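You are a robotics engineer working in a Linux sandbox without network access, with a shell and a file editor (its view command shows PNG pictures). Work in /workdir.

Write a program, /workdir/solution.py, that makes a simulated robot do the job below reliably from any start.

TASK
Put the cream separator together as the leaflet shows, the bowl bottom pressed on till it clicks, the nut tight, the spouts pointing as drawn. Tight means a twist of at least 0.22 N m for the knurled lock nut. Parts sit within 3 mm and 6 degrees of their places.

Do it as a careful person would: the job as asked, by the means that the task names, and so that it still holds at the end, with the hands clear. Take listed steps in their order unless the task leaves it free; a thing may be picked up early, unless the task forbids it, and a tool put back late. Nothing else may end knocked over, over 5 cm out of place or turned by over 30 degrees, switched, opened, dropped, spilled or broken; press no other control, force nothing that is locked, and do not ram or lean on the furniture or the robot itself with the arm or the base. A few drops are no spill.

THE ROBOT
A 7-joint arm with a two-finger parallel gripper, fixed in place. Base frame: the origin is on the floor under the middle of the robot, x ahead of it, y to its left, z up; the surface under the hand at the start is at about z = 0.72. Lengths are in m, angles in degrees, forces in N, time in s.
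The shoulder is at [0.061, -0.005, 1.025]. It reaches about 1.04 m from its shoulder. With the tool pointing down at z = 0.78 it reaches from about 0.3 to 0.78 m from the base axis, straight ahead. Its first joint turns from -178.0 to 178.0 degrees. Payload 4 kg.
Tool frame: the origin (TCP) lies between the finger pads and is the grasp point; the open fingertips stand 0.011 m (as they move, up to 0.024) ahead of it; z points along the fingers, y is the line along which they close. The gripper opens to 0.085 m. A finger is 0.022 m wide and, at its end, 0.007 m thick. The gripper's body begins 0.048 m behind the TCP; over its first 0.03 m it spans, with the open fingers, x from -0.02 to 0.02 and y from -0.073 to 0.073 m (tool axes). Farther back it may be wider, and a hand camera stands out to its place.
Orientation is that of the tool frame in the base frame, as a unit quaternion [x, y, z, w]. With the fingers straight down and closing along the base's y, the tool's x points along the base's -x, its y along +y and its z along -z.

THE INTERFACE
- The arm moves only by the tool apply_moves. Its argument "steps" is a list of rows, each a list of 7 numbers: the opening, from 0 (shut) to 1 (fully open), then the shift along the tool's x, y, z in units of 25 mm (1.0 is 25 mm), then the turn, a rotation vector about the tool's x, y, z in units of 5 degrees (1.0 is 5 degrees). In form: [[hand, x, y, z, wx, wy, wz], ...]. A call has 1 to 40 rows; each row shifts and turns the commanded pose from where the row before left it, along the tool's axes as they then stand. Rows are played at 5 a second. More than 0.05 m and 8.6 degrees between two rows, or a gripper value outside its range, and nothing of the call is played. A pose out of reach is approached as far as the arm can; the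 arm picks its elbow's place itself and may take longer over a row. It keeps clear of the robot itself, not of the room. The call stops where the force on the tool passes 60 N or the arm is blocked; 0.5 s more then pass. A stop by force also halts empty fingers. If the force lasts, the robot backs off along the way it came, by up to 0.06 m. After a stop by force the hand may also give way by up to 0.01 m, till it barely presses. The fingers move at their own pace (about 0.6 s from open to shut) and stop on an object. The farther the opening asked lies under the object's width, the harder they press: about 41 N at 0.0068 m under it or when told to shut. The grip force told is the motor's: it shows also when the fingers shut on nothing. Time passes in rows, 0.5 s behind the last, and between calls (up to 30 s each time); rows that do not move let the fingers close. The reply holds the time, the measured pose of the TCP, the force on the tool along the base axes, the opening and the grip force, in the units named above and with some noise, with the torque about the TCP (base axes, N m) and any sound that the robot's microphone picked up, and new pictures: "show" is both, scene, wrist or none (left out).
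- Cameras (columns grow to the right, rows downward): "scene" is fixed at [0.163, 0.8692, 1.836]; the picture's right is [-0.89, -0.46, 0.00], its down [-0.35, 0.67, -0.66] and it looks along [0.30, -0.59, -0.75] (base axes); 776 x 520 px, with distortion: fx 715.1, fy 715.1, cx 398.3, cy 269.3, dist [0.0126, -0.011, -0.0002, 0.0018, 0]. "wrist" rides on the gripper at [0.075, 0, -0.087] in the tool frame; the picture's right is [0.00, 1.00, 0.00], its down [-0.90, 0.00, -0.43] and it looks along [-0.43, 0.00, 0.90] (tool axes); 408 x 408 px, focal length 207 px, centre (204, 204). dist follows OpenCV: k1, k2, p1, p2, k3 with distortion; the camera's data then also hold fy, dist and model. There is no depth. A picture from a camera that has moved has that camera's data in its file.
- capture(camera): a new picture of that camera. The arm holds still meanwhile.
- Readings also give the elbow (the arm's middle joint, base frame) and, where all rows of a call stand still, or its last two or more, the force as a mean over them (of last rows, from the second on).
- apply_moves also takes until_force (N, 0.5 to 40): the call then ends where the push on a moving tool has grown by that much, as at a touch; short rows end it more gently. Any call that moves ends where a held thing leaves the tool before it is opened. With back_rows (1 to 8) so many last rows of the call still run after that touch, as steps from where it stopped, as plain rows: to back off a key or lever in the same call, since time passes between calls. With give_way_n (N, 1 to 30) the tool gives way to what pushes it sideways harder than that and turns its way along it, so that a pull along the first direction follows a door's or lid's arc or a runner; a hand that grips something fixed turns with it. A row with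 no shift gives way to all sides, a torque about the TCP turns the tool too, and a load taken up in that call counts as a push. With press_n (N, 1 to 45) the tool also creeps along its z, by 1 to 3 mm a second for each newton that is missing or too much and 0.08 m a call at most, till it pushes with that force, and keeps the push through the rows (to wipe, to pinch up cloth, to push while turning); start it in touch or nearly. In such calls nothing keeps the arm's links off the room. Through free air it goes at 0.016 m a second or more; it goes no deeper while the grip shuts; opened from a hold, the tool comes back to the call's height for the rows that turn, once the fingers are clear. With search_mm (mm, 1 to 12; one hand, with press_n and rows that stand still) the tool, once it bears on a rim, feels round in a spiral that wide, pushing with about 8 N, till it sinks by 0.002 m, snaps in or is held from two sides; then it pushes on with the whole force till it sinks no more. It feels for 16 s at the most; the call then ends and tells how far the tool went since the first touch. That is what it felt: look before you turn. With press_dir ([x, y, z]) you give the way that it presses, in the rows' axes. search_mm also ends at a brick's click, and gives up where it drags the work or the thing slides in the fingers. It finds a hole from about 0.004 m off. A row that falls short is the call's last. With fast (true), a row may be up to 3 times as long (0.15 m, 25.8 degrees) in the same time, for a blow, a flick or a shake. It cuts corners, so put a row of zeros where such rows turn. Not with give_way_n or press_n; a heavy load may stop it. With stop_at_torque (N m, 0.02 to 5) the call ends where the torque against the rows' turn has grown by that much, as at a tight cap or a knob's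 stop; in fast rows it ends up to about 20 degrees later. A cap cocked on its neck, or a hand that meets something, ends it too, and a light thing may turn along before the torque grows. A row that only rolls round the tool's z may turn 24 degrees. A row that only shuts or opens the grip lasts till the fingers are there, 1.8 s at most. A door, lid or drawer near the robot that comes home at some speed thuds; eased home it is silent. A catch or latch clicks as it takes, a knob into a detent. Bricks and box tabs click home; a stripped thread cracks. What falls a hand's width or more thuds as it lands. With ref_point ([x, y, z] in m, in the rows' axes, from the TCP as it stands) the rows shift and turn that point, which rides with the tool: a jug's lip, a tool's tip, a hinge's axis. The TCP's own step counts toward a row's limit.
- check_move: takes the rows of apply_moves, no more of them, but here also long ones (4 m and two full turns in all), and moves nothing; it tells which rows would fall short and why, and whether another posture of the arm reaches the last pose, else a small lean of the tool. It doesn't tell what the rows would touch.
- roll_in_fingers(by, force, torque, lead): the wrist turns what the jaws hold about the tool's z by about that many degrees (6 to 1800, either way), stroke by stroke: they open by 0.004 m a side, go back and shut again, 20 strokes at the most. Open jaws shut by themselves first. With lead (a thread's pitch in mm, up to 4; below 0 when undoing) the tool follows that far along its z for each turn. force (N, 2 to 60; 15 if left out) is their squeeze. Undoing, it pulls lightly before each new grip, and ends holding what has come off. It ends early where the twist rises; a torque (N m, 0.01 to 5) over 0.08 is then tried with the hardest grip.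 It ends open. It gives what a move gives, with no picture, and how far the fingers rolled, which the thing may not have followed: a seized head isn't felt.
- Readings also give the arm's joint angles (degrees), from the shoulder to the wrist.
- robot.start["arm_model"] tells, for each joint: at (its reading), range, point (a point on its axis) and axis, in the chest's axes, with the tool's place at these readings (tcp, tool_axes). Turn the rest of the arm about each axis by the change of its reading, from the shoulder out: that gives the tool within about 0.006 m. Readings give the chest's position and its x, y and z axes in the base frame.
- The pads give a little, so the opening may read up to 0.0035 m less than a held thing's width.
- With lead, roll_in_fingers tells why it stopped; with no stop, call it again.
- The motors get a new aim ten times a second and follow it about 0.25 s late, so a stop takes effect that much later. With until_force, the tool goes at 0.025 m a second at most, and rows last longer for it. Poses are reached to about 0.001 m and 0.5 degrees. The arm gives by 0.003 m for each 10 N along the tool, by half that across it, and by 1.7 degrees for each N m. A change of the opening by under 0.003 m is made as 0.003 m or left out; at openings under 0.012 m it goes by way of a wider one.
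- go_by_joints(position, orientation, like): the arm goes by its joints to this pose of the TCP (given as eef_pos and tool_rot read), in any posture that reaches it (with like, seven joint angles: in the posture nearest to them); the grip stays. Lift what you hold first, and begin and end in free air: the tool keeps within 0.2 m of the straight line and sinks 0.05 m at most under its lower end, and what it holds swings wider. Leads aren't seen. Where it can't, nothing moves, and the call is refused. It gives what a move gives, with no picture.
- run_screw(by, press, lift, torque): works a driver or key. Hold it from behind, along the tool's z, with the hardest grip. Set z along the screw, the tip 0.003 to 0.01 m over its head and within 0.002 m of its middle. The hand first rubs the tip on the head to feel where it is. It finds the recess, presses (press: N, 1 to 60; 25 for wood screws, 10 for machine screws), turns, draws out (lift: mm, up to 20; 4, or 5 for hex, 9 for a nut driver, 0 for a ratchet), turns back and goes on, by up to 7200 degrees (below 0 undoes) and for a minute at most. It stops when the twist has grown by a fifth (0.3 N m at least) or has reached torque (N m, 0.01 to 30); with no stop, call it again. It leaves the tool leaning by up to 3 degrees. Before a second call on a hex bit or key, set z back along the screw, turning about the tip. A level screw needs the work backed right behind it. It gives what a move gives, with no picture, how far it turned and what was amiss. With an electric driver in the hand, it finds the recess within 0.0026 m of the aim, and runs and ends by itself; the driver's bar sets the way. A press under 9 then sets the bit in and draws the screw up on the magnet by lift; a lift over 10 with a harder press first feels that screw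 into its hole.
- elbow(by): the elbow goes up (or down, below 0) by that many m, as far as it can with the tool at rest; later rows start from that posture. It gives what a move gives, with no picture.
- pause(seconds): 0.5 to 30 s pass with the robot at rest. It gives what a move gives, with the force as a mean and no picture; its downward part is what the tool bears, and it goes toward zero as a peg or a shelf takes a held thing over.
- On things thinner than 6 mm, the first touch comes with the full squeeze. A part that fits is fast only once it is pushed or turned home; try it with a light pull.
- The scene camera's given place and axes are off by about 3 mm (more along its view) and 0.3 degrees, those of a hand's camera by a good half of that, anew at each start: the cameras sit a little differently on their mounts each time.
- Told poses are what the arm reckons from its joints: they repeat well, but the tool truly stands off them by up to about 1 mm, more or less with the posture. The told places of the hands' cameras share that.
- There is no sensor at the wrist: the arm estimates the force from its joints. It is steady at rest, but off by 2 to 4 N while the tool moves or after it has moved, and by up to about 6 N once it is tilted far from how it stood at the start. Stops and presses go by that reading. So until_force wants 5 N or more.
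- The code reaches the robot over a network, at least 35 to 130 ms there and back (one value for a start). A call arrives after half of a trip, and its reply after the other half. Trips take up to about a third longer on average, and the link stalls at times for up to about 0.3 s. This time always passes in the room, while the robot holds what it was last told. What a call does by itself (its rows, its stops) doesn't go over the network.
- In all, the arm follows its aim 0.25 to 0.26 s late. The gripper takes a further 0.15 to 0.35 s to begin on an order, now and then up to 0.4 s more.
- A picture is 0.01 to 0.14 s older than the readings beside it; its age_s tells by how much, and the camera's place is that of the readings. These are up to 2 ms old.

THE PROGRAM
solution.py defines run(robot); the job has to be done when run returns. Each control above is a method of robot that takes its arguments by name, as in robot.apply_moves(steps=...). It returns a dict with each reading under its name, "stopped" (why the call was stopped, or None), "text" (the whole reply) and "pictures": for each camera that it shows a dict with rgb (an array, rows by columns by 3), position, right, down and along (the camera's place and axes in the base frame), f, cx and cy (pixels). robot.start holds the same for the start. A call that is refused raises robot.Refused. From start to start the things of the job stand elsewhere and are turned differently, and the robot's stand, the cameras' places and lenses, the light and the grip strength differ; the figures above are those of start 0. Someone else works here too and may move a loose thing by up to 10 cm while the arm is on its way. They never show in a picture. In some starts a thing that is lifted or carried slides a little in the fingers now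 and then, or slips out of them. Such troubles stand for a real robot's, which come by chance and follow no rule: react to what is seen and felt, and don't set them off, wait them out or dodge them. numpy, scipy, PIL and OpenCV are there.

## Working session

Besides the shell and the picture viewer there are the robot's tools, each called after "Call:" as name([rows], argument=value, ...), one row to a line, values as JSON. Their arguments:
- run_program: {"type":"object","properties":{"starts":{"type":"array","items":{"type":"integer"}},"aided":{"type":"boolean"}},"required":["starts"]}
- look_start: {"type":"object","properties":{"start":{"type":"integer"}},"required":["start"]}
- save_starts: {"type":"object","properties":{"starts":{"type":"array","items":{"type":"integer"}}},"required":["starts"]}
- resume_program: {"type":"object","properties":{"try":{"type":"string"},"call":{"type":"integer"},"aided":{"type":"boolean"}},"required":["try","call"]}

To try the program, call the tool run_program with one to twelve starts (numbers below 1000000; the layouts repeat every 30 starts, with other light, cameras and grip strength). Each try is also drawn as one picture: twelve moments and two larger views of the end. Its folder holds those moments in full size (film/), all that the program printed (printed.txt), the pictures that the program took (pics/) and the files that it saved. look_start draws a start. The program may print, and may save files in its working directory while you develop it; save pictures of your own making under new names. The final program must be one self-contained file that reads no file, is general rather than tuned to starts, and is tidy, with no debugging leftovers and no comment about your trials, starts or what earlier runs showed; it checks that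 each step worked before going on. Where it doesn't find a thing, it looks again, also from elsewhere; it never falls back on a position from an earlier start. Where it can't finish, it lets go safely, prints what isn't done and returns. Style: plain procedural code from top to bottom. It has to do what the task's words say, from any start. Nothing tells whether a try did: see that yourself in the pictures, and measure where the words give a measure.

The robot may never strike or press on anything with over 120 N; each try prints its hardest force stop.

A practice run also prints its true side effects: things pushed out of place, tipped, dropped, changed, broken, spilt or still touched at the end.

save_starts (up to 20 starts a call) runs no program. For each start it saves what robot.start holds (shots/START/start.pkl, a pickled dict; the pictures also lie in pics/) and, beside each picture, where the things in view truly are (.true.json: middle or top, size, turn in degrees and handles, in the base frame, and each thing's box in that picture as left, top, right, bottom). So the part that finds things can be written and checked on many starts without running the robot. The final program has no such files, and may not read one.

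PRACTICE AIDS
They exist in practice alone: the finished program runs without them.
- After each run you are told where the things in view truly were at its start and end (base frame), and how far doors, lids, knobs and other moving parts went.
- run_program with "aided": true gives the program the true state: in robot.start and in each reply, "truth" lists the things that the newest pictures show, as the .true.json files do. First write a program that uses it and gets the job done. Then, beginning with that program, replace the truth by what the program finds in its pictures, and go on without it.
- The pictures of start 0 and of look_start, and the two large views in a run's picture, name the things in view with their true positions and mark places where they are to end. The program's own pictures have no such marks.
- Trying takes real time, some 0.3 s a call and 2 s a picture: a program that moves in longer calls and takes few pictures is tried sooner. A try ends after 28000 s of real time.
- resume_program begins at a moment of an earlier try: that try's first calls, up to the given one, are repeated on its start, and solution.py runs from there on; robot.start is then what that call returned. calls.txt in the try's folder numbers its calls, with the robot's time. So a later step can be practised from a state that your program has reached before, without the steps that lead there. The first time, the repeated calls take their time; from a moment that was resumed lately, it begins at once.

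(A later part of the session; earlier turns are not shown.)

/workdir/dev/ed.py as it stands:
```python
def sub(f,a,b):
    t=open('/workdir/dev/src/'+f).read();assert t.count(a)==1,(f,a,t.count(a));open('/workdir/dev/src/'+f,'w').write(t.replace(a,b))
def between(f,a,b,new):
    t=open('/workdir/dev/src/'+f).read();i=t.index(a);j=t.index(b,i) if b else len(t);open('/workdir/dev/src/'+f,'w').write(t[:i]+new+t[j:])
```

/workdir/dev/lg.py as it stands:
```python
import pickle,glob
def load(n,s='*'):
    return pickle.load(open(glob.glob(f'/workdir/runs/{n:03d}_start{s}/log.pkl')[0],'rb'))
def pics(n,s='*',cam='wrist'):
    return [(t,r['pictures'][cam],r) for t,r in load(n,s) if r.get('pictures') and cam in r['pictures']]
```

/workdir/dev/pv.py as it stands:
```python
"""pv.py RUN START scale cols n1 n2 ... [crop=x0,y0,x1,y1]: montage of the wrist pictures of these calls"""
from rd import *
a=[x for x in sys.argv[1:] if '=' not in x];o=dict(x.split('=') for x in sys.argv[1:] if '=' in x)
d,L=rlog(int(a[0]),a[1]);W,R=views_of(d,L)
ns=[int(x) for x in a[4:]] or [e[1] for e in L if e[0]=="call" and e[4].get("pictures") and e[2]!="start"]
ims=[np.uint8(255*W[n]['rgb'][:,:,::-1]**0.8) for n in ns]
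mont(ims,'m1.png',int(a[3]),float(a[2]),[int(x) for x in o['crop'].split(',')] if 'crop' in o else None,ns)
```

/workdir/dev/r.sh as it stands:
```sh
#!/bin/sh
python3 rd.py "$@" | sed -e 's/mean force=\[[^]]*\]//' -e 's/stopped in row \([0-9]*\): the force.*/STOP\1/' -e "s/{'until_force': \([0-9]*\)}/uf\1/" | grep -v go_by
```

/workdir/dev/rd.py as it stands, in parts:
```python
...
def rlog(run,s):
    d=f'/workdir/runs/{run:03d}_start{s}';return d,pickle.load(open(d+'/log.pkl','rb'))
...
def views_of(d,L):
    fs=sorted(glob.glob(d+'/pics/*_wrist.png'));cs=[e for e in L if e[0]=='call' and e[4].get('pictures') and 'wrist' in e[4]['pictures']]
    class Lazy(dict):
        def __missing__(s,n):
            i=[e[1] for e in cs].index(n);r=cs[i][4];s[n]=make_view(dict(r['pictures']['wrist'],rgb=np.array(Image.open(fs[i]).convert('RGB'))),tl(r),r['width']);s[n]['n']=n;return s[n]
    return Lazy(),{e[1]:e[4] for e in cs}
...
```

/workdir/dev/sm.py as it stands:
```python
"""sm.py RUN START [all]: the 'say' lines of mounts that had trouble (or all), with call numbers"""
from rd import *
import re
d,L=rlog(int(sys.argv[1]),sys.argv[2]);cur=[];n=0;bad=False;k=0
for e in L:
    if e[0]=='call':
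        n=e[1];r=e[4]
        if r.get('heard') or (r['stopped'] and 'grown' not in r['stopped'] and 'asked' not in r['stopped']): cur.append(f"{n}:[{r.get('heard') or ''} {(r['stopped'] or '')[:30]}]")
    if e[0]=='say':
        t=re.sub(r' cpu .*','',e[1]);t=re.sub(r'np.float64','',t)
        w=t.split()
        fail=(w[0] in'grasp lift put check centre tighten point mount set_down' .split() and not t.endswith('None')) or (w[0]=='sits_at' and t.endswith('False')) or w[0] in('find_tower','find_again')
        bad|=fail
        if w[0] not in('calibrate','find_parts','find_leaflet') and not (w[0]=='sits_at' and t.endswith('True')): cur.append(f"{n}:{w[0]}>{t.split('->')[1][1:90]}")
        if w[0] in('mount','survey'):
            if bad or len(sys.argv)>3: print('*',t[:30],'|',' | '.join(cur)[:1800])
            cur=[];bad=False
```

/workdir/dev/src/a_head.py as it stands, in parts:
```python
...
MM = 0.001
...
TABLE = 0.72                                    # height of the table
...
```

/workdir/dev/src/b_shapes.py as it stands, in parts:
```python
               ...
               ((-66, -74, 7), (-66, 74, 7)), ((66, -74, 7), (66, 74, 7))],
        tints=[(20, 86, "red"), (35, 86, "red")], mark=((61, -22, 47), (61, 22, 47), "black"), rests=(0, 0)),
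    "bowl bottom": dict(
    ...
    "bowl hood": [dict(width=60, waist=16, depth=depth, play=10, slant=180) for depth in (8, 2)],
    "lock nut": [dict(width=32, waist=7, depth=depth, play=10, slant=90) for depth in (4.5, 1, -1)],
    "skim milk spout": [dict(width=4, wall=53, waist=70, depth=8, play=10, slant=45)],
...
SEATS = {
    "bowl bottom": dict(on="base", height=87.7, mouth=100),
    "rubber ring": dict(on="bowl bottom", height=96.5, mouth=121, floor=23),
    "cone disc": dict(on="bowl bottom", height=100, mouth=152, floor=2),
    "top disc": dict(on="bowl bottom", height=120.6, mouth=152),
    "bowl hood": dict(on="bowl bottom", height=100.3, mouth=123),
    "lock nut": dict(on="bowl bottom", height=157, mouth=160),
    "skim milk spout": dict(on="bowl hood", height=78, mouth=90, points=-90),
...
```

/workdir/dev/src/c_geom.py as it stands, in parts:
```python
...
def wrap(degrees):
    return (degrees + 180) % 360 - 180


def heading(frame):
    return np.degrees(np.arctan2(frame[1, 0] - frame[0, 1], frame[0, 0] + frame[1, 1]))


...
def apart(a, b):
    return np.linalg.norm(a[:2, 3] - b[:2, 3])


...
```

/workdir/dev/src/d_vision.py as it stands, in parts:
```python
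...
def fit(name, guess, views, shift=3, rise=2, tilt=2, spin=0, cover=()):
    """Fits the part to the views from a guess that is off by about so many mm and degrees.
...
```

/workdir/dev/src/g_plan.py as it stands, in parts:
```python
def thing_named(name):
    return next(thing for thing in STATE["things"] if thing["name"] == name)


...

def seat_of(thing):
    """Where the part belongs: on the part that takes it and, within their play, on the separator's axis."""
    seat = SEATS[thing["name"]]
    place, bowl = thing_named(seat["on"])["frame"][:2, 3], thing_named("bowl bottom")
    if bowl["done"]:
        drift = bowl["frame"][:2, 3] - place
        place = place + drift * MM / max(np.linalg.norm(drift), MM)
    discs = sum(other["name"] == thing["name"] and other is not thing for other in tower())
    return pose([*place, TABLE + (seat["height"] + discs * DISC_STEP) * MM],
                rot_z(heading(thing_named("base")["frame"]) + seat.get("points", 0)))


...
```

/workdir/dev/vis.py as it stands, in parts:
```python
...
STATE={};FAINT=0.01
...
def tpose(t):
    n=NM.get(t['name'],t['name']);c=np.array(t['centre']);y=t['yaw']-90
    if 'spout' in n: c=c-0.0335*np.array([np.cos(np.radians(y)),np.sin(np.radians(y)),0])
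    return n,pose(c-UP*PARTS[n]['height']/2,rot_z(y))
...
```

```bash
cd /workdir/dev; cat > slips.py <<'E'
"""slips.py RUNS..: each loss of a held part, with the grip it had"""
from rd import *
for run in sys.argv[1:]:
  for d in sorted(glob.glob(f'/workdir/runs/{int(run):03d}_start*')):
    try: L=pickle.load(open(d+'/log.pkl','rb'))
    except: continue
    g='';n=0;prev=None;w=None
    for e in L:
        if e[0]=='say' and e[1].startswith('plan_grip'): g=e[1].split(' cpu')[0][10:]
        if e[0]=='call':
            r=e[4]
            if (r['stopped'] and 'left the tool' in r['stopped']) or 'thud' in (r.get('heard') or ''):
                print(d[-11:],e[1],e[2][:5],g,'| w',round(prev['width']*1000,1),round(prev['gripper_force']),'z',r['eef_pos'][2],r.get('heard'),(r['stopped'] or '')[:12])
            prev=r
        if e[0]=='say' and ('not in the hand' in e[1] or 'missed it' in e[1]) and e[1].split()[0]=='put': print(d[-11:],'  ',g,'|',e[1][:60])
E
python3 slips.py 19 20 21 22
cat > offs.py <<'E'
"""offs.py RUNS..: true offsets (mm) of the parts from the base's axis at the end"""
from rd import *
for run in sys.argv[1:]:
  for d in sorted(glob.glob(f'/workdir/runs/{int(run):03d}_start*')):
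    try: L=pickle.load(open(d+'/log.pkl','rb'))
    except: continue
    T={}
    for e in L:
        if e[0]=='call':
            for t in e[4].get('truth') or []:
                n,f=tpose(t);T[n]=f
    if 'base' not in T: continue
    b=T['base'];o=[]
    for n in ('rubber ring','bowl hood','skim milk spout','cream spout','float chamber','float','milk tank','tap pin'):
        v=(T[n]-b)[:2,3]*1000
        if np.hypot(*v)<20: o.append(f"{n.split()[-1][:3] if 'spout' not in n else n[:3]}({v[0]:.0f},{v[1]:.0f})"+(f"{wrap(heading(T[n])-heading(b)-SEATS[n]['points']):+.0f}d" if 'spout' in n else '')+('!' if np.hypot(*v)>2.5 else ''))
    print(d[-11:],' '.join(o))
E
python3 offs.py 20 21 22
```

```text
/019_start8    bowl bottom -> (0.0,0.0,46.5)l0.0h-140 | put bowl bottom -> it is not in the hand cpu 0.1
/019_start8 283 go_by top disc -> (-1.3,-1.1,36.3)l10.0h40 | w 21.9 41 z 0.9237 thud the held thi
/019_start8 431 apply float chamber -> (-9.2,-52.2,39.5)l0.0h170 | w 2.7 37 z 0.8358 None stopped in r
/019_start9 462 go_by tap pin -> (0.0,0.0,102.4)l0.0h-130 | w 20.0 36 z 1.1412 thud the held thi
/019_start9 481 go_by tap pin -> (0.0,0.0,102.4)l0.0h-130 | w 85.1 0 z 0.9899 thud, thud 
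/020_start4    lock nut -> w32 d1 (-4.5,-5.3,29.0)l30.0h50 | put lock nut -> it is not in the hand cpu 0.1
021_start22 395 go_by float -> w56 d6 (0.0,0.0,22.9)l10.0h70 | w 55.6 44 z 0.877 None the held thi
022_start14 30 apply bowl bottom -> w15.4 d12 (0.2,0.1,46.8)l10.0h40 | w 15.6 35 z 0.8445 None stopped in r
022_start14 400 apply float chamber -> w4 d11 (-0.0,53.0,39.5)l0.0h0 | w 4.4 35 z 0.7967 None stopped in r
022_start15    top disc -> w22 d5 (0.0,5.2,35.6)l20.0h-90 | put top disc -> the fingers missed it cpu 1.1
022_start15 313 apply lock nut -> w32 d4.5 (0.9,0.3,26.1)l10.0h-160 | w 31.7 0 z 0.8159 None stopped in r
022_start15    lock nut -> w32 d4.5 (0.9,0.3,26.1)l10.0h-160 | put lock nut -> it is not in the hand cpu 1.7
022_start15 334 apply lock nut -> w32 d1 (-1.3,0.8,29.6)l10.0h-30 | w 32.4 27 z 0.8202 None stopped in r
022_start16 277 go_by lock nut -> w32 d-1 (-3.2,8.7,29.9)l30.0h-70 | w 31.5 56 z 0.9061 thud the held thi
022_start16 301 go_by lock nut -> w32 d4.5 (-0.0,-0.0,26.0)l0.0h40 | w 31.5 56 z 0.9084 thud the held thi
022_start23 299 apply lock nut -> w32 d1 (-2.1,-2.5,29.8)l20.0h50 | w 32.5 32 z 0.9071 thud 
022_start24 238 go_by top disc -> w22 d5 (-1.7,-1.4,36.3)l0.0h-140 | w 22.0 32 z 0.9237 None the held thi
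022_start24 483 go_by float -> w56 d6 (2.1,5.8,22.2)l45.0h-110 | w 55.2 26 z 0.8607 thud the held thi
/020_start3 rin(0,1) hoo(0,0) ski(-1,-1)+0d cre(0,-0)+1d cha(1,0) flo(0,1) tan(1,-1) pin(0,0)
/020_start4 rin(0,0) hoo(1,-1) ski(-1,-1)+0d cre(0,0)+0d cha(0,0) flo(1,0) tan(0,0) pin(0,-1)
/020_start6 rin(-1,1) hoo(0,-1) ski(1,1)+3d cre(1,1)+0d
/020_start7 rin(1,0) hoo(0,1) ski(0,0)+0d cre(1,1)+0d cha(2,1) flo(0,1) tan(1,1) pin(1,2)
021_start11 rin(-1,1) hoo(0,0)
021_start17 rin(0,1) hoo(1,1)
021_start18 rin(1,1) hoo(0,-1) ski(1,1)-1d cre(1,1)-2d cha(1,0) flo(2,0) tan(0,0) pin(0,0)
021_start19 rin(1,1) hoo(1,0) ski(0,-1)+0d cre(0,0)+0d cha(1,0) flo(0,0) tan(0,0) pin(0,1)
021_start20 rin(0,1) hoo(2,-1) ski(1,-0)+2d cre(1,0)+0d cha(1,-1) flo(0,-1) tan(2,-1) pin(2,-1)
021_start21 rin(1,1) hoo(0,0) ski(0,-0)+2d cre(1,-0)-2d cha(1,-1) flo(1,-2) tan(0,-1) pin(-1,-1)
021_start22 rin(0,1) hoo(0,-1) ski(-0,-0)+1d cre(2,-1)+0d cha(1,0)
/021_start6 rin(2,3)!
022_start11 rin(0,0) hoo(0,1) ski(0,-0)+2d cre(0,-1)-1d cha(2,0) flo(2,-1) tan(2,0) pin(1,0)
022_start12 rin(0,1) hoo(1,0) ski(-1,-0)-1d cre(-1,1)+1d cha(0,1) flo(0,1) tan(1,1) pin(1,1)
022_start14 rin(0,0) hoo(0,1) ski(2,-0)+1d cre(2,-1)+0d! cha(3,-2)! flo(4,-1)! tan(3,0)! pin(3,-1)!
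022_start15 rin(0,1) hoo(0,-2) ski(0,-2)+0d cre(1,0)+0d cha(0,0) flo(1,0) tan(0,0) pin(0,1)
022_start16 rin(0,1) hoo(1,0) ski(0,2)+0d cre(-1,3)+1d! cha(-1,3)! flo(0,2) tan(0,2) pin(0,2)
022_start17 rin(0,1) hoo(0,0) ski(0,-1)+0d cre(0,0)+0d cha(0,0) flo(0,1) tan(-1,0) pin(-1,0)
022_start22 rin(0,1) hoo(1,0) ski(-1,-0)+2d cre(0,1)+1d cha(0,-1) flo(1,-1) tan(0,-1) pin(-1,-1)
022_start23 rin(0,0) hoo(0,0)
022_start24 rin(0,1) hoo(2,0) ski(1,-0)+1d cre(0,-0)+1d cha(0,-1)
/022_start6 rin(1,0) hoo(0,-1) ski(-1,1)+0d cre(0,1)+0d cha(0,1) flo(0,1) tan(1,0) pin(0,0)
```

```bash
cd /workdir/dev; python3 sm.py 22 16 all | grep -E "spout|chamber" | cut -c1-700; python3 sm.py 22 14 all | grep -E "spout|chamber" | cut -c1-900
```

```text
* mount skim milk spout -> None | 346:plan_grip>w4 d8 (45.9,-26.5,86.5)l0.0h-120 | 351:plan_grip>w4 d8 (45.9,-26.5,86.5)l0.0h-120 | 356:grasp>None | 359:lift>None | 368:put>None | 371:check>None | 373:turned_to_mark>('(429.9,214.9,797.6)l0.7h91', (90.8), (0.72)) | 373:point>None | 373:mount>None
* mount cream spout -> None | 373:plan_grip>w4 d9 (9.2,-52.2,37.5)l0.0h-170 | 376:plan_grip>w4 d9 (9.2,-52.2,37.5)l0.0h-170 | 381:grasp>None | 384:lift>None | 393:put>None | 396:check>None | 398:turned_to_mark>('(430.0,214.8,868.1)l0.1h-180', (-179.6), (0.76)) | 398:point>None | 398:mount>None
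* mount float chamber -> None | 398:plan_grip>w4 d11 (9.3,-52.2,39.5)l0.0h-170 | 402:plan_grip>w4 d11 (9.2,-52.2,39.5)l0.0h-170 | 407:grasp>None | 410:lift>None | 419:put>None | 422:check>None | 422:mount>None
* mount skim milk spout -> None | 339:plan_grip>w4 d8 (52.0,-10.2,86.5)l0.0h-100 | 342:plan_grip>w4 d8 (52.0,-10.2,86.5)l0.0h-100 | 347:grasp>None | 350:lift>None | 359:put>None | 362:check>None | 364:turned_to_mark>('(682.0,13.5,798.1)l0.9h91', (90.5), (0.73)) | 364:point>None | 364:mount>None
* mount cream spout -> None | 364:plan_grip>w4 d9 (-46.1,-26.2,37.5)l0.0h120 | 366:plan_grip>w4 d9 (-46.0,-26.2,37.5)l0.0h120 | 371:grasp>None | 374:lift>None | 384:put>None | 388:check>None | 390:turned_to_mark>('(683.4,14.0,868.1)l0.6h-180', (-179.6), (0.71)) | 390:point>None | 390:mount>None
* mount float chamber -> None | 390:plan_grip>w4 d11 (9.4,52.2,39.5)l0.0h-10 | 394:plan_grip>w4 d11 (-0.0,53.0,39.5)l0.0h0 | 399:grasp>None | 400:[ stopped in row 4: the held thi] | 400:lift>stopped in row 4: the held thing left the tool; the commanded pose is now the measured on | 400:put>stopped in row 4: the held thing left the tool; the commanded pose is now the measured on | 411:candidates>[(0.89, '(756.2,-185.1,727.0)l0.7h-0')] | 411:candidates>[] | 411:find_again>True | 411:plan_grip>w4 d11 (-45.8,-26.6,39.5)l0.0h-60 | 414:plan_grip>w4 d11 (-45.9,-26.5,39.5)l0.0h-60 | 419:grasp>None | 422:lift>None | 432:put>None | 435:check>None | 435:mount>None
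```

```bash
cd /workdir/dev; ./r.sh 22 16 382 398 | cut -c1-170; ./r.sh 22 14 355 364 | cut -c1-170;  ./r.sh 22 14 424 435 | cut -c1-170
```

```text
382 apply t823 (321.9,-120.4,795.5) l0.1 h4.2 F[0, -1, -1] w3.2/52  
383 apply t824 (322.3,-120.6,834.8) l0.1 h4.2 F[0, 1, 0] w3.2/52  
    fit cream spout v[384] q0.66 (325.6,-172.6,797.3) l0.2 h174.0 d[-0.3, 0.2, -0.2] err[-0.7, 0.9, -0.2] z797.5 tilt0
    fit cream spout v[384] q0.66 (325.6,-172.7,797.2) l0.3 h174.0 d[-0.3, 0.2, -0.3] err[-0.7, 0.9, -0.3] z797.5 tilt0
    fit cream spout v[384] q0.67 (325.6,-172.7,797.2) l0.3 h174.0 d[-0.3, 0.2, -0.3] err[-0.7, 0.9, -0.3] z797.5 tilt0
  # lift cream spout -> None cpu 0.1
    fit cream spout v[387] q0.62 (391.7,174.7,915.2) l0.1 h179.9 d[0.1, -0.4, 0.0] err[0.3, -0.3, 0.7] z914.5 tilt0
    fit cream spout v[387] q0.62 (391.7,174.6,915.1) l0.2 h179.9 d[0.0, -0.6, -0.1] err[0.2, -0.4, 0.6] z914.5 tilt0
    fit cream spout v[387] q0.62 (391.7,174.6,915.1) l0.2 h179.9 d[0.0, -0.6, -0.1] err[0.2, -0.4, 0.6] z914.5 tilt0
    fit skim milk spout v[387] q0.65 (429.9,216.0,797.9) l0.0 h90.8 d[-0.6, 0.3, -0.1] err[-0.1, -0.5, 0.4] z797.5 tilt0
388 apply t832 (421.6,266.7,934.1) l0.1 h10.2 F[0, -2, 0] w3.2/52  
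    fit cream spout v[389] q0.64 (430.4,214.7,896.6) l0.1 h179.9 d[0.1, 0.2, 0.3] err[-0.1, -0.3, 0.1] z896.5 tilt0
    fit cream spout v[389] q0.64 (430.5,214.7,896.7) l0.1 h179.9 d[0.1, 0.2, 0.3] err[-0.0, -0.3, 0.2] z896.5 tilt0
    fit cream spout v[389] q0.64 (430.5,214.7,896.7) l0.1 h179.9 d[0.1, 0.2, 0.4] err[-0.0, -0.3, 0.2] z896.5 tilt0
390 apply t834 (421.4,266.6,926.2) l0.1 h10.2 F[0, -1, -1] w3.2/52 uf7 
391 apply t835 (421.3,266.8,915.3) l0.2 h10.2 F[0, -1, -1] w3.2/52 uf7 
392 apply t838 (421.0,266.6,905.7) l0.1 h10.2 F[0, -2, 1] w3.2/52 uf7 STOP9
393 apply t839 (421.0,266.6,905.7) l0.1 h10.2 F[0, -2, 0] w14.0/0   
  # put cream spout -> None cpu 1.4
394 apply t841 (421.1,266.4,936.1) l0.1 h10.2 F[0, 0, 0] w14.0/0  
395 apply t841 (421.0,266.5,940.6) l0.1 h10.2 F[0, -2, 1] w14.0/0  
    fit cream spout v[396] q0.71 (430.2,214.5,867.5) l0.5 h180.0 d[-0.3, -0.4, -0.2] err[-0.2, -0.4, 0.0] z867.5 tilt0
    fit cream spout v[396] q0.72 (430.1,214.3,867.3) l0.8 h180.0 d[-0.3, -0.5, -0.4] err[-0.3, -0.4, -0.2] z867.5 tilt0
    fit cream spout v[396] q0.72 (430.1,214.3,867.3) l0.9 h180.0 d[-0.4, -0.6, -0.4] err[-0.3, -0.5, -0.2] z867.5 tilt0
  # sits_at cream spout -> True cpu 0.2
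  # check cream spout -> None cpu 0.2
  # turned_to_mark cream spout -> ('(430.0,214.8,868.1)l0.1h-180', np.float64(-179.6), np.float64(0.76)) cpu 0.8
  # point cream spout -> None cpu 0.8
  # mount cream spout -> None cpu 2.5
  # plan_grip float chamber -> w4 d11 (9.3,-52.2,39.5)l0.0h-170 cpu 0.2
    fit skim milk spout v[355] q0.53 (682.4,15.7,895.7) l0.5 h90.1 d[0.2, 0.4, 0.3] err[0.7, 0.9, 0.2] z895.5 tilt0
    fit skim milk spout v[355] q0.53 (682.5,15.8,895.7) l0.5 h90.1 d[0.3, 0.5, 0.4] err[0.8, 0.9, 0.2] z895.5 tilt0
    fit skim milk spout v[355] q0.53 (682.5,15.8,895.7) l0.5 h90.1 d[0.3, 0.5, 0.4] err[0.8, 1.0, 0.2] z895.5 tilt0
356 apply t801 (690.7,66.9,977.9) l1.4 h-10.0 F[0, -3, -1] w2.4/33 uf7 
357 apply t804 (690.8,66.6,902.6) l1.1 h-10.0 F[-1, -2, -1] w2.8/33 uf7 
358 apply t807 (690.5,66.6,889.6) l1.1 h-10.1 F[-2, -3, 0] w2.8/33 uf7 STOP11
359 apply t809 (691.2,66.0,889.3) l1.1 h-10.1 F[-1, -2, 0] w14.0/0   
  # put skim milk spout -> None cpu 9.2
360 apply t810 (691.4,65.8,919.8) l1.1 h-10.1 F[0, -2, 0] w14.0/0  
361 apply t811 (691.1,65.9,924.1) l1.1 h-10.1 F[0, -2, 0] w14.0/0  
    fit skim milk spout v[362] q0.61 (682.1,15.1,798.2) l0.3 h90.2 d[-0.2, 0.2, 0.2] err[0.4, 0.5, 0.7] z797.5 tilt0
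    fit skim milk spout v[362] q0.60 (682.1,15.2,798.3) l0.4 h90.2 d[-0.2, 0.3, 0.3] err[0.4, 0.5, 0.8] z797.5 tilt0
    fit skim milk spout v[362] q0.60 (682.1,15.3,798.3) l0.4 h90.2 d[-0.2, 0.4, 0.3] err[0.4, 0.5, 0.8] z797.5 tilt0
  # sits_at skim milk spout -> True cpu 0.2
  # check skim milk spout -> None cpu 0.2
  # turned_to_mark skim milk spout -> ('(682.0,13.5,798.1)l0.9h91', np.float64(90.5), np.float64(0.73)) cpu 0.8
  # point skim milk spout -> None cpu 0.8
  # mount skim milk spout -> None cpu 10.2
  # plan_grip cream spout -> w4 d9 (-46.1,-26.2,37.5)l0.0h120 cpu 6.8
    fit float chamber v[425] q0.61 (637.0,42.7,932.3) l0.4 h62.0 d[-0.5, -0.8, 0.4] err[0.1, -0.3, -0.2] z932.5 tilt0
    fit float chamber v[425] q0.61 (637.0,42.6,932.4) l0.5 h62.0 d[-0.5, -0.8, 0.5] err[0.1, -0.3, -0.1] z932.5 tilt0
    fit float chamber v[425] q0.61 (637.0,42.6,932.4) l0.5 h62.0 d[-0.5, -0.9, 0.6] err[0.1, -0.4, -0.1] z932.5 tilt0
    fit cream spout v[425] q0.64 (683.4,13.7,867.7) l0.0 h-179.6 d[0.6, -0.2, 0.0] err[0.9, -0.3, 0.2] z867.5 tilt0
426 apply t938 (684.4,-39.5,952.7) l0.6 h1.6 F[-1, -1, 1] w3.6/34  
    fit float chamber v[427] q0.63 (683.8,13.1,913.2) l0.3 h61.8 d[0.1, 0.0, 0.2] err[0.7, 0.2, -0.3] z913.5 tilt1
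    fit float chamber v[427] q0.63 (683.8,12.9,913.4) l0.4 h61.8 d[0.2, -0.1, 0.3] err[0.7, 0.1, -0.1] z913.5 tilt1
    fit float chamber v[427] q0.63 (683.8,12.9,913.4) l0.4 h61.8 d[0.2, -0.1, 0.4] err[0.7, 0.0, -0.1] z913.5 tilt1
428 apply t940 (684.5,-39.1,943.8) l0.6 h1.6 F[-1, -2, 0] w3.6/34 uf7 
429 apply t941 (684.6,-39.4,939.1) l0.6 h1.6 F[0, -2, 0] w3.6/33 uf7 
430 apply t943 (684.5,-39.3,928.6) l0.0 h1.6 F[-2, -2, 6] w3.6/34 uf7 
431 apply t945 (684.2,-39.5,928.7) l0.5 h1.3 F[-1, -2, 0] w3.6/33 uf7 STOP3
432 apply t946 (684.2,-39.5,928.6) l0.4 h1.3 F[0, -2, -1] w16.0/0   
  # put float chamber -> None cpu 1.0
433 apply t948 (684.2,-39.7,958.6) l0.5 h1.3 F[0, -2, -1] w16.0/0  
434 apply t948 (684.2,-39.8,964.9) l0.5 h1.3 F[-1, -2, 0] w16.0/0  
    fit float chamber v[435] q0.64 (683.6,12.9,889.2) l0.3 h-179.8 d[-0.2, -0.6, -0.8] err[0.7, -0.2, -0.3] z889.5 tilt0
    fit float chamber v[435] q0.64 (683.5,13.0,889.1) l0.5 h-179.8 d[-0.2, -0.5, -0.9] err[0.6, -0.1, -0.4] z889.5 tilt0
    fit float chamber v[435] q0.64 (683.5,13.0,889.0) l0.5 h-179.8 d[-0.2, -0.5, -1.0] err[0.6, -0.1, -0.5] z889.5 tilt0
  # sits_at float chamber -> True cpu 0.2
  # check float chamber -> None cpu 0.2
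  # mount float chamber -> None cpu 11.9
  # plan_grip float -> w56 d6 (-1.6,-1.9,23.4)l30.0h50 cpu 0.7
```

```bash
cd /workdir/dev; cat > ts.py <<'E'
"""ts.py RUN START from [to]: changes of the true places of base and upper parts near it"""
from rd import *
d,L=rlog(int(sys.argv[1]),sys.argv[2]);a=int(sys.argv[3]);b=int(sys.argv[4]) if len(sys.argv)>4 else 9999;T={}
for e in L:
    if e[0]=='call':
        o=[]
        for t in e[4].get('truth') or []:
            n,f=tpose(t)
            if n=='cone disc': continue
            old=T.get(n);T[n]=f
            if (n=='base' or apart(f,T.get('base',f))<0.01 and f[2,3]-TABLE<SEATS[n]['height']*MM+0.003) and (old is None or apart(f,old)>0.0004 or abs(f[2,3]-old[2,3])>0.002 or e[1]==a): o.append(f"{n}({f[0,3]*1000:.1f},{f[1,3]*1000:.1f})")
        if o and a<=e[1]<=b: print(e[1],*o)
E
python3 ts.py 22 16 345; python3 ts.py 22 14 338
```

```text
345 base(430.0,215.0) rubber ring(430.0,216.0) top disc(430.0,215.0) bowl hood(431.0,215.0)
367 skim milk spout(430.0,216.5)
392 cream spout(430.5,215.0)
418 float chamber(431.0,215.0)
419 cream spout(429.5,217.6) float chamber(428.0,219.0)
441 float(429.0,217.0)
442 float chamber(428.0,218.0) float(429.0,218.0)
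467 float chamber(429.0,218.0) float(429.0,217.0) milk tank(429.0,217.0)
468 float(430.0,217.0)
492 milk tank(430.0,217.0) tap pin(430.0,215.0)
494 tap pin(430.0,217.0)
338 base(680.0,15.0) rubber ring(680.0,15.0) top disc(681.0,15.0) bowl hood(680.0,16.0)
358 skim milk spout(681.6,14.5)
382 cream spout(682.5,14.0)
383 cream spout(683.5,14.0)
384 cream spout(682.5,14.0)
430 cream spout(683.5,14.0) float chamber(683.0,13.0)
456 float(684.0,13.0)
457 float(684.0,14.0)
482 cream spout(682.5,13.0) milk tank(683.0,15.0)
483 cream spout(682.5,14.0)
484 float chamber(683.0,14.0)
508 float chamber(683.0,13.0) tap pin(683.0,14.0)
```

```bash
cd /workdir/dev; ./r.sh 22 16 411 422 | cut -c1-170; python3 - <<'E'
from rd import *
d,L=rlog(22,16)
for e in L:
    if e[0]=='call' and 415<=e[1]<=422:
        print(e[1],[(t['name'][:9],t['centre'],t['yaw'],t['tilt']) for t in e[4].get('truth') or [] if t['name'] in('float chamber','cream spout','skim milk spout')],e[4]['ft_torque'])
E
```

```text
    fit float chamber v[413] q0.66 (417.1,161.6,931.6) l0.3 h-149.4 d[-0.2, 0.5, 0.0] err[-0.9, 0.5, 0.1] z931.5 tilt0
    fit float chamber v[413] q0.66 (417.0,161.7,931.8) l0.5 h-149.4 d[-0.3, 0.6, 0.2] err[-0.9, 0.6, 0.3] z931.5 tilt0
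    fit float chamber v[413] q0.67 (417.0,161.8,931.8) l0.5 h-149.4 d[-0.3, 0.6, 0.2] err[-0.9, 0.6, 0.3] z931.5 tilt0
    fit cream spout v[413] q0.66 (430.2,215.1,867.6) l0.0 h-179.6 d[-0.0, 0.6, -0.1] err[-0.3, 0.1, 0.1] z867.5 tilt0
414 apply t869 (396.0,254.3,951.9) l0.3 h40.5 F[0, 0, -1] w2.3/51  
    fit float chamber v[415] q0.67 (429.9,214.8,912.4) l0.5 h-149.4 d[-0.3, -0.2, -0.1] err[-1.0, -0.3, -0.1] z912.5 tilt0
    fit float chamber v[415] q0.67 (429.9,214.9,912.5) l0.6 h-149.4 d[-0.3, -0.1, 0.0] err[-1.1, -0.3, 0.0] z912.5 tilt0
    fit float chamber v[415] q0.67 (429.8,214.9,912.5) l0.6 h-149.4 d[-0.4, -0.1, 0.0] err[-1.1, -0.3, 0.0] z912.5 tilt0
416 apply t871 (395.9,254.5,943.1) l0.3 h40.5 F[1, 1, 0] w2.3/51 uf7 
417 apply t871 (396.4,255.0,938.9) l0.3 h40.5 F[2, -1, 0] w2.3/51 uf7 
418 apply t874 (396.3,254.8,929.2) l0.4 h40.5 F[0, 0, -1] w2.3/51 uf7 STOP9
419 apply t875 (396.3,254.8,929.2) l0.3 h40.5 F[1, 0, -1] w16.1/0   
  # put float chamber -> None cpu 1.1
420 apply t877 (396.9,254.6,959.6) l0.4 h40.5 F[0, 0, 0] w16.1/0  
421 apply t877 (396.8,254.5,964.8) l0.3 h40.5 F[-1, 0, 0] w16.1/0  
    fit float chamber v[422] q0.72 (428.0,218.0,889.5) l0.3 h180.0 d[-2.5, 3.2, -0.5] err[-0.0, -0.9, -0.0] z889.5 tilt0
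    fit float chamber v[422] q0.72 (428.0,217.9,889.4) l0.4 h180.0 d[-2.5, 3.1, -0.6] err[-0.0, -1.0, -0.1] z889.5 tilt0
    fit float chamber v[422] q0.72 (428.0,218.0,889.5) l0.3 h180.0 d[-2.5, 3.2, -0.5] err[-0.0, -0.9, -0.0] z889.5 tilt0
  # sits_at float chamber -> True cpu 0.2
  # check float chamber -> None cpu 0.2
  # mount float chamber -> None cpu 1.3
  # plan_grip float -> w56 d1.5 (4.5,1.6,27.3)l30.0h-160 cpu 0.7
415 [('skim milk', [0.43, 0.25, 0.836], -180.0, 0), ('cream spo', [0.397, 0.215, 0.882], -90.0, 0), ('float cha', [0.431, 0.215, 0.93], 142.0, 0)] [-0.02, 0.24, -0.21]
416 [('skim milk', [0.43, 0.25, 0.836], -180.0, 0), ('cream spo', [0.397, 0.215, 0.882], -90.0, 0), ('float cha', [0.431, 0.215, 0.921], 142.0, 0)] [-0.03, 0.38, 0.0]
417 [('skim milk', [0.43, 0.25, 0.836], -180.0, 0), ('cream spo', [0.397, 0.215, 0.882], -90.0, 0), ('float cha', [0.431, 0.215, 0.917], 142.0, 0)] [0.16, 0.49, -0.13]
418 [('skim milk', [0.43, 0.25, 0.836], -180.0, 0), ('cream spo', [0.397, 0.215, 0.882], -90.0, 0), ('float cha', [0.431, 0.215, 0.908], 142.0, 0)] [0.06, 0.18, -0.12]
419 [('skim milk', [0.43, 0.25, 0.836], -180.0, 0), ('cream spo', [0.396, 0.217, 0.882], -89.0, 0), ('float cha', [0.428, 0.219, 0.907], 142.0, 0)] [0.08, 0.18, -0.12]
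420 [('skim milk', [0.43, 0.25, 0.836], -180.0, 0), ('cream spo', [0.396, 0.217, 0.882], -89.0, 0), ('float cha', [0.428, 0.219, 0.907], 142.0, 0)] [-0.05, 0.11, -0.07]
421 [('skim milk', [0.43, 0.25, 0.836], -180.0, 0), ('cream spo', [0.396, 0.217, 0.882], -89.0, 0), ('float cha', [0.428, 0.219, 0.907], 142.0, 0)] [0.01, 0.09, 0.0]
422 [('skim milk', [0.43, 0.25, 0.836], -180.0, 0), ('cream spo', [0.396, 0.217, 0.882], -89.0, 0), ('float cha', [0.428, 0.219, 0.907], 142.0, 0)] [-0.01, 0.08, 0.01]
```

```bash
cd /workdir/dev; cat vis.py | head -50; cat > t27.py <<'E'
from rd import *
import itertools
for run in (20,21,22):
  for d in sorted(glob.glob(f'/workdir/runs/{run:03d}_start*')):
    try: L=pickle.load(open(d+'/log.pkl','rb'))
    except: continue
    W,R=views_of(d,L);o=[];first=True
    for i,e in enumerate(L):
        if e[0]=='enter' and e[1]=='sits_at' and e[2] in('skim milk spout','cream spout','float chamber','milk tank'):
            STATE.update(pickle.loads(e[4]));f=L[i+1]
            if f[0]!='fit' or len(f[3])>1: continue
            n=f[3][0];T=dict(tpose(t) for t in R[n].get('truth',[]))
            if 'base' not in T or e[2] not in T: continue
            base=thing_named('base');th=thing_named(e[2]);th['frame']=f[6]
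            cov=[(o_['name'],o_['frame']) for o_ in STATE['things'] if o_ is not base and o_['frame'] is not None and apart(o_['frame'],base['frame'])<0.2]
            b,q,_=fit('base',base['frame'],[W[n]],1.5,0.2,0.1,0.5,cov)
            v=lambda x:'(%+.1f,%+.1f)'%tuple(x[:2,3]*1000)
            if first: o.append('base0'+v(base['frame']-T['base'])+' bowl'+v(thing_named('bowl bottom')['frame']-T['base'])+' hood'+v(thing_named('bowl hood')['frame']-T['base'])+' |');first=False
            o.append(f"{e[2][:4]}{v(f[6]-T[e[2]])} b{v(b-T['base'])}{q:.1f}")
    if o: print(d[-9:],*o)
E
python3 t27.py
```

```text
import glob,pickle,sys
STATE={};FAINT=0.01
for f in sorted(x[17:-3] for x in glob.glob('/workdir/dev/src/*.py')):
    try: exec(compile(open(f'/workdir/dev/src/{f}.py').read(),f,'exec'))
    except FileNotFoundError: pass
STATE['mount']=np.eye(4); prepare_parts()
from lg import *; from mont import mont
def V(r,cam='wrist'):
    if cam=='scene': return make_view(r['pictures'][cam])
    return make_view(r['pictures'][cam],pose(r['eef_pos'],Rotation.from_quat(r['tool_rot']).as_matrix()),r['width'])
NM={'separator base':'base','knurled lock nut':'lock nut'}
def tpose(t):
    n=NM.get(t['name'],t['name']);c=np.array(t['centre']);y=t['yaw']-90
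    if 'spout' in n: c=c-0.0335*np.array([np.cos(np.radians(y)),np.sin(np.radians(y)),0])
    return n,pose(c-UP*PARTS[n]['height']/2,rot_z(y))
def truths(log):
    T={}
    for _,r in log:
        for t in r.get('truth',[]): T[(t['name'],tuple(t['centre']))]=t
    return [tpose(t)+(t,) for t in T.values()]
def show(name,frame,view,size=300,cover=(),zoom=1.25,label=None,extra=()):
    part=PARTS[name];ctr=apply(frame,UP*part['height']/2);p=project(view,ctr[None])[0]
    d=apply(inverse(camera(view)),ctr)[2];h=max(part['radius'],part['height']/2)*view['focal'][0]/max(d,0.03)*zoom;s=size/(2*h)
    M=np.array([[s,0,size/2-s*p[0]],[0,s,size/2-s*p[1]]])
    im=cv2.warpAffine(np.uint8(255*view['rgb'][:,:,::-1]**0.8),M,(size,size),flags=cv2.INTER_CUBIC)
    for (n,f),col in zip([(name,frame),*extra],[(0,255,0),(255,0,255),(0,255,255)]):
        pts=visible_edges(n,f,view,cover)[0]
        if len(pts):
            for u in project(view,apply(f,pts))*s+M[:,2]: cv2.circle(im,(int(u[0]*16),int(u[1]*16)),14,col,-1,cv2.LINE_AA,4)
    if label: cv2.putText(im,label,(3,14),0,0.45,(0,255,255),1)
    return im
def fmt(f): return f"({f[0,3]*1000:.1f},{f[1,3]*1000:.1f},{f[2,3]*1000:.1f}) l{lean(f):.1f} h{heading(f):.1f}"
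20_start3 base0(+0.0,-0.1) bowl(+0.2,-0.9) hood(+0.3,-0.6) | skim(+0.8,-0.0) b(+0.0,+2.4)0.6 crea(+0.1,-0.2) b(-0.1,+1.0)0.6 floa(+0.6,-0.1) b(+0.3,+3.3)0.7 milk(-0.2,-0.6) b(+0.0,+2.8)0.6
20_start4 base0(-0.4,-0.2) bowl(-0.0,-0.2) hood(+1.0,-0.0) | skim(+0.3,+0.4) b(-0.5,-0.2)0.7 crea(+0.3,+0.6) b(-0.6,-0.1)0.6 crea(-0.4,-0.2) b(-0.3,-0.1)0.8 floa(-0.9,+0.0) b(-0.9,+3.4)0.7 milk(-0.4,+0.4) b(-0.3,-0.4)0.8
20_start6 base0(+0.3,-0.2) bowl(+0.8,-0.2) hood(+1.0,-0.6) | skim(+0.5,+0.2) b(+0.1,-0.7)0.7 crea(+0.1,-0.1) b(+0.7,+4.3)0.8 crea(+0.6,-0.5) b(-0.3,-0.4)0.6 crea(+0.2,+0.5) b(-0.2,+3.5)0.5 crea(+0.1,-0.5) b(-0.5,-0.5)0.7 crea(+0.1,-1.0) b(-0.1,-0.8)0.7 crea(-0.3,-1.2) b(-0.6,-0.1)0.8 crea(+0.1,-0.4) b(-0.2,-0.9)0.6 crea(+0.2,+0.1) b(+0.0,-0.4)0.7
20_start7 base0(+0.5,+0.7) bowl(+0.5,-0.0) hood(+0.6,-0.3) | skim(+1.0,+0.2) b(+0.2,+2.5)0.6 crea(+0.4,-0.1) b(+0.5,+3.1)0.7 floa(+0.3,-0.0) b(+0.2,+3.3)0.6 milk(+0.5,+0.9) b(+0.3,+1.1)0.7
1_start18 base0(+0.1,-0.3) bowl(+0.5,-0.6) hood(+0.1,-0.5) | skim(-0.2,-1.0) b(-0.5,-3.0)0.7 crea(-0.4,-1.3) b(+0.0,+3.1)0.7 floa(-0.1,-0.5) b(-0.3,+3.1)0.7 milk(-0.7,+0.7) b(-0.1,-0.5)0.6
1_start19 base0(-0.4,-0.4) bowl(+0.0,-0.1) hood(+0.4,-0.0) | skim(-0.0,+0.3) b(-0.2,+0.3)0.6 crea(-0.3,-0.5) b(-0.3,-3.3)0.6 floa(-0.6,-0.1) b(-0.4,+2.7)0.5 milk(-0.2,+0.3) b(-0.4,-0.3)0.5
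1_start20 base0(+0.5,-0.8) bowl(+0.4,-0.7) hood(+1.4,-0.6) | skim(-0.0,-0.3) b(+0.1,+2.8)0.7 crea(+0.3,-0.1) b(+0.4,+3.1)0.8 crea(-0.4,-1.3) b(+1.0,-0.9)0.8 floa(-0.5,-0.6) b(+0.9,-0.5)0.7 milk(+0.2,-0.9) b(+0.8,+1.9)0.6
1_start21 base0(+0.9,-0.5) bowl(+0.6,-0.2) hood(+0.5,-0.6) | skim(+1.1,+0.1) b(+0.3,-0.4)0.7 crea(+0.3,-0.4) b(-0.1,+3.3)0.7 floa(+0.0,+0.4) b(+0.8,-0.3)0.7 milk(-0.0,+0.7) b(+1.0,-1.0)0.6
1_start22 base0(+0.6,+0.3) bowl(+0.4,-0.2) hood(+0.8,-0.6) | skim(+0.7,-0.2) b(+0.4,+0.4)0.7 crea(-0.3,+0.3) b(+0.2,+3.8)0.8 floa(-0.1,-0.2) b(+0.2,+3.5)0.6
2_start11 base0(+0.2,+0.2) bowl(+0.8,-0.4) hood(+1.0,+0.5) | skim(+0.3,+0.4) b(+0.2,-0.3)0.7 crea(+0.4,+0.4) b(+0.8,+0.1)0.8 floa(+0.6,-0.4) b(+0.3,+0.4)0.8 milk(+0.3,-0.5) b(+0.5,+0.5)0.7
2_start12 base0(+0.0,+0.6) bowl(+0.2,-0.1) hood(+1.2,-0.4) | skim(+0.5,-0.5) b(+0.4,+2.7)0.6 crea(+0.3,-1.0) b(+0.1,+3.0)0.7 floa(-0.5,-0.7) b(-0.4,+3.9)0.6 milk(-0.7,+0.2) b(-0.0,+2.9)0.6
2_start14 base0(+3.8,-1.9) bowl(+3.8,-1.5) hood(+1.6,+0.6) | skim(+0.5,+0.6) b(+1.4,-1.0)0.7 crea(+0.3,-0.1) b(+0.4,-1.9)0.7 floa(+0.6,-0.1) b(+1.0,+2.6)0.6 milk(+0.1,-0.4) b(+2.1,-0.9)0.6
2_start15 base0(+0.4,+0.0) bowl(+0.6,-0.2) hood(+0.7,-1.2) | skim(+0.7,+0.7) b(+0.4,+3.6)0.7 crea(+0.3,-0.3) b(+0.5,-0.4)0.8 floa(-0.1,+0.0) b(+0.3,+3.5)0.8 milk(+0.3,+0.4) b(+0.3,+3.1)0.8
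2_start16 base0(-0.0,+0.1) bowl(+0.5,-0.2) hood(+0.9,-0.0) | skim(+0.5,-0.8) b(-0.2,+1.2)0.5 crea(-0.3,-0.5) b(+0.1,+0.1)0.6 floa(-0.0,-1.0) b(+0.1,+0.2)0.6 milk(+0.4,+0.2) b(-0.1,+1.4)0.5
2_start17 base0(-0.4,-0.2) bowl(-0.2,-0.6) hood(+0.1,-0.3) | skim(+0.6,-0.1) b(-0.4,+2.5)0.7 crea(-0.4,-0.0) b(-0.4,+3.8)0.8 floa(-0.5,-0.2) b(-0.9,+0.4)0.7 milk(-0.8,-0.7) b(-0.4,-0.4)0.4
2_start22 base0(+0.6,+0.3) bowl(+0.5,-0.0) hood(+1.1,-0.2) | skim(+1.6,+0.5) b(+0.4,+0.3)0.7 crea(+0.2,+0.1) b(+0.5,+3.9)0.7 floa(-0.0,+0.5) b(+0.4,+3.7)0.6 milk(+0.6,+0.2) b(+0.6,+3.5)0.7
2_start24 base0(-1.1,+0.2) bowl(-0.0,+0.3) hood(+1.3,+0.8) | skim(+0.3,+1.2) b(-0.5,+1.3)0.6 crea(-0.3,+0.5) b(-0.4,+0.5)0.7 floa(-0.3,+0.5) b(-1.1,-0.3)0.7
22_start6 base0(+0.3,-0.1) bowl(+0.7,-0.4) hood(+1.0,-1.2) | skim(+1.5,-0.5) b(+0.9,-0.7)0.8 crea(+0.9,-0.5) b(+1.0,+4.0)0.8 floa(-0.1,-0.6) b(+0.4,+0.0)0.7 milk(-0.2,+0.8) b(+0.0,+0.6)0.7
```

```bash
cd /workdir/dev; ./r.sh 22 24 309 312 | cut -c1-170; python3 pv.py 22 24 0.9 4 311 313 315 317 319 321 323 325
```

```text
    fit lock nut v[309] q0.65 (745.7,393.9,796.9) l0.1 h0.2 d[-0.3, 0.0, -0.3] 
    fit lock nut v[309] q0.64 (745.7,393.9,796.5) l0.6 h0.2 d[-0.4, -0.0, -0.7] 
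    fit lock nut v[309] q0.64 (745.6,393.8,796.3) l1.0 h0.2 d[-0.4, -0.1, -0.9] 
  # lift lock nut -> None cpu 0.1
    fit lock nut v[311] q0.57 (613.7,112.1,914.4) l0.0 h-17.9 d[-0.2, -0.2, -0.1] 
    fit lock nut v[311] q0.55 (614.0,112.1,915.1) l2.0 h-17.9 d[-0.0, -0.2, 0.7] 
    fit lock nut v[311] q0.56 (613.7,111.9,915.2) l4.8 h-17.9 d[-0.3, -0.4, 0.7] 
    fit bowl bottom v[311] q0.34 (630.6,112.7,807.5) l0.0 h-179.6 d[0.7, -2.6, -0.0] 
```

View /workdir/dev/m1.png

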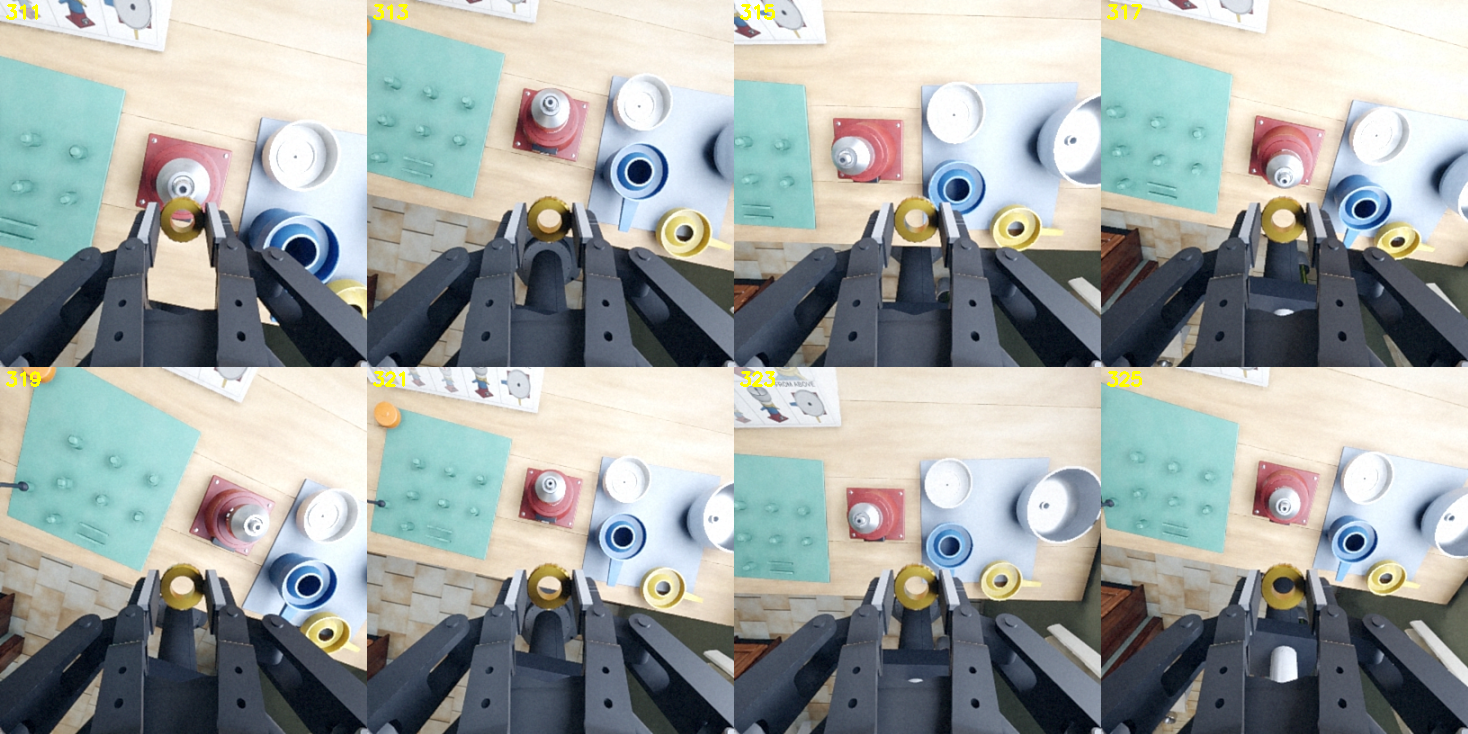

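```bash
cd /workdir/dev; cat ed.py res.py build.sh; cp -r src src_v3; python3 - <<'E'
from ed import *
sub('b_shapes.py','tints=[(20, 86, "red"), (35, 86, "red")]','tints=[(37, 86, "red"), (47, 78, "red")]')
sub('b_shapes.py','"lock nut": dict(on="bowl bottom", height=157, mouth=160),','"lock nut": dict(on="bowl hood", height=157, mouth=160),')
sub('b_shapes.py','play=10, slant=90) for depth in (4.5, 1, -1)]','play=10, slant=180) for depth in (4.5, 1, -1)]')
between('g_plan.py','def seat_of(thing):','    discs = sum(','''def seat_of(thing):
    """Where the part belongs: on the part that takes it and, within their play, on the separator's axis."""
    seat = SEATS[thing["name"]]
    place, bowl = thing_named(seat["on"])["frame"][:2, 3], thing_named("bowl bottom")
    if bowl["done"]:
        drift = bowl["frame"][:2, 3] - place
        place = place + drift * (1 if seat["on"] == "bowl hood" else MM / max(np.linalg.norm(drift), MM))
''')
E
grep -n "def seat_of" -A12 src/g_plan.py
```

```text
def sub(f,a,b):
    t=open('/workdir/dev/src/'+f).read();assert t.count(a)==1,(f,a,t.count(a));open('/workdir/dev/src/'+f,'w').write(t.replace(a,b))
def between(f,a,b,new):
    t=open('/workdir/dev/src/'+f).read();i=t.index(a);j=t.index(b,i) if b else len(t);open('/workdir/dev/src/'+f,'w').write(t[:i]+new+t[j:])
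"""res.py RUN START CALL experiment.py : builds solution.py that resumes with the STATE last logged at or before CALL"""
import sys,base64,subprocess,pickle
run,s,n,ex=int(sys.argv[1]),sys.argv[2],int(sys.argv[3]),sys.argv[4]
d=f'/workdir/runs/{run:03d}_start{s}';L=pickle.load(open(d+'/log.pkl','rb'))
e=[e for e in L if e[0]=='enter' and e[3]<=n][-1];print('state from',e[1:4])
am=[e for e in L if e[0]=='call'][0][4].get('arm_model')
open('_res.py','w').write(f'''
import base64
def resume(robot):
    prepare_parts();STATE.update(_pk.loads(base64.b64decode({base64.b64encode(e[4])!r})))
    robot.start.setdefault('arm_model',{am!r})
    STATE.update(robot=robot,reading=robot.start,survey=[]);_N[0]={n}
    if {e[3]!=n}: STATE['aim']=tool();STATE['opening']={[x for x in L if x[0]=='call' and x[1]<=n and 'steps' in x[3]][-1][3]['steps'][-1][0]}
    _L[-1]=('call',{n},'start',{{}},_slim(robot.start))
'''+open(ex).read())
subprocess.run(['./build.sh','hook.py','_res.py'])
#!/bin/sh
# build.sh [extra files]: concatenates the sources (and development hooks) into solution.py
cd /workdir/dev
python3 - "$@" <<'P'
import glob,sys
t='\n\n\n'.join(open(f).read().strip('\n') for f in sorted(glob.glob('src/*.py')))+'\n'
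for f in sys.argv[1:]: t+=open(f).read()
open('/workdir/solution.py','w').write(t);compile(t,'s','exec')
P
14:def seat_of(thing):
15-    """Where the part belongs: on the part that takes it and, within their play, on the separator's axis."""
16-    seat = SEATS[thing["name"]]
17-    place, bowl = thing_named(seat["on"])["frame"][:2, 3], thing_named("bowl bottom")
18-    if bowl["done"]:
19-        drift = bowl["frame"][:2, 3] - place
20-        place = place + drift * (1 if seat["on"] == "bowl hood" else MM / max(np.linalg.norm(drift), MM))
21-    discs = sum(other["name"] == thing["name"] and other is not thing for other in tower())
22-    return pose([*place, TABLE + (seat["height"] + discs * DISC_STEP) * MM],
23-                rot_z(heading(thing_named("base")["frame"]) + seat.get("points", 0)))
24-
25-
26-def on_tower(thing):
```

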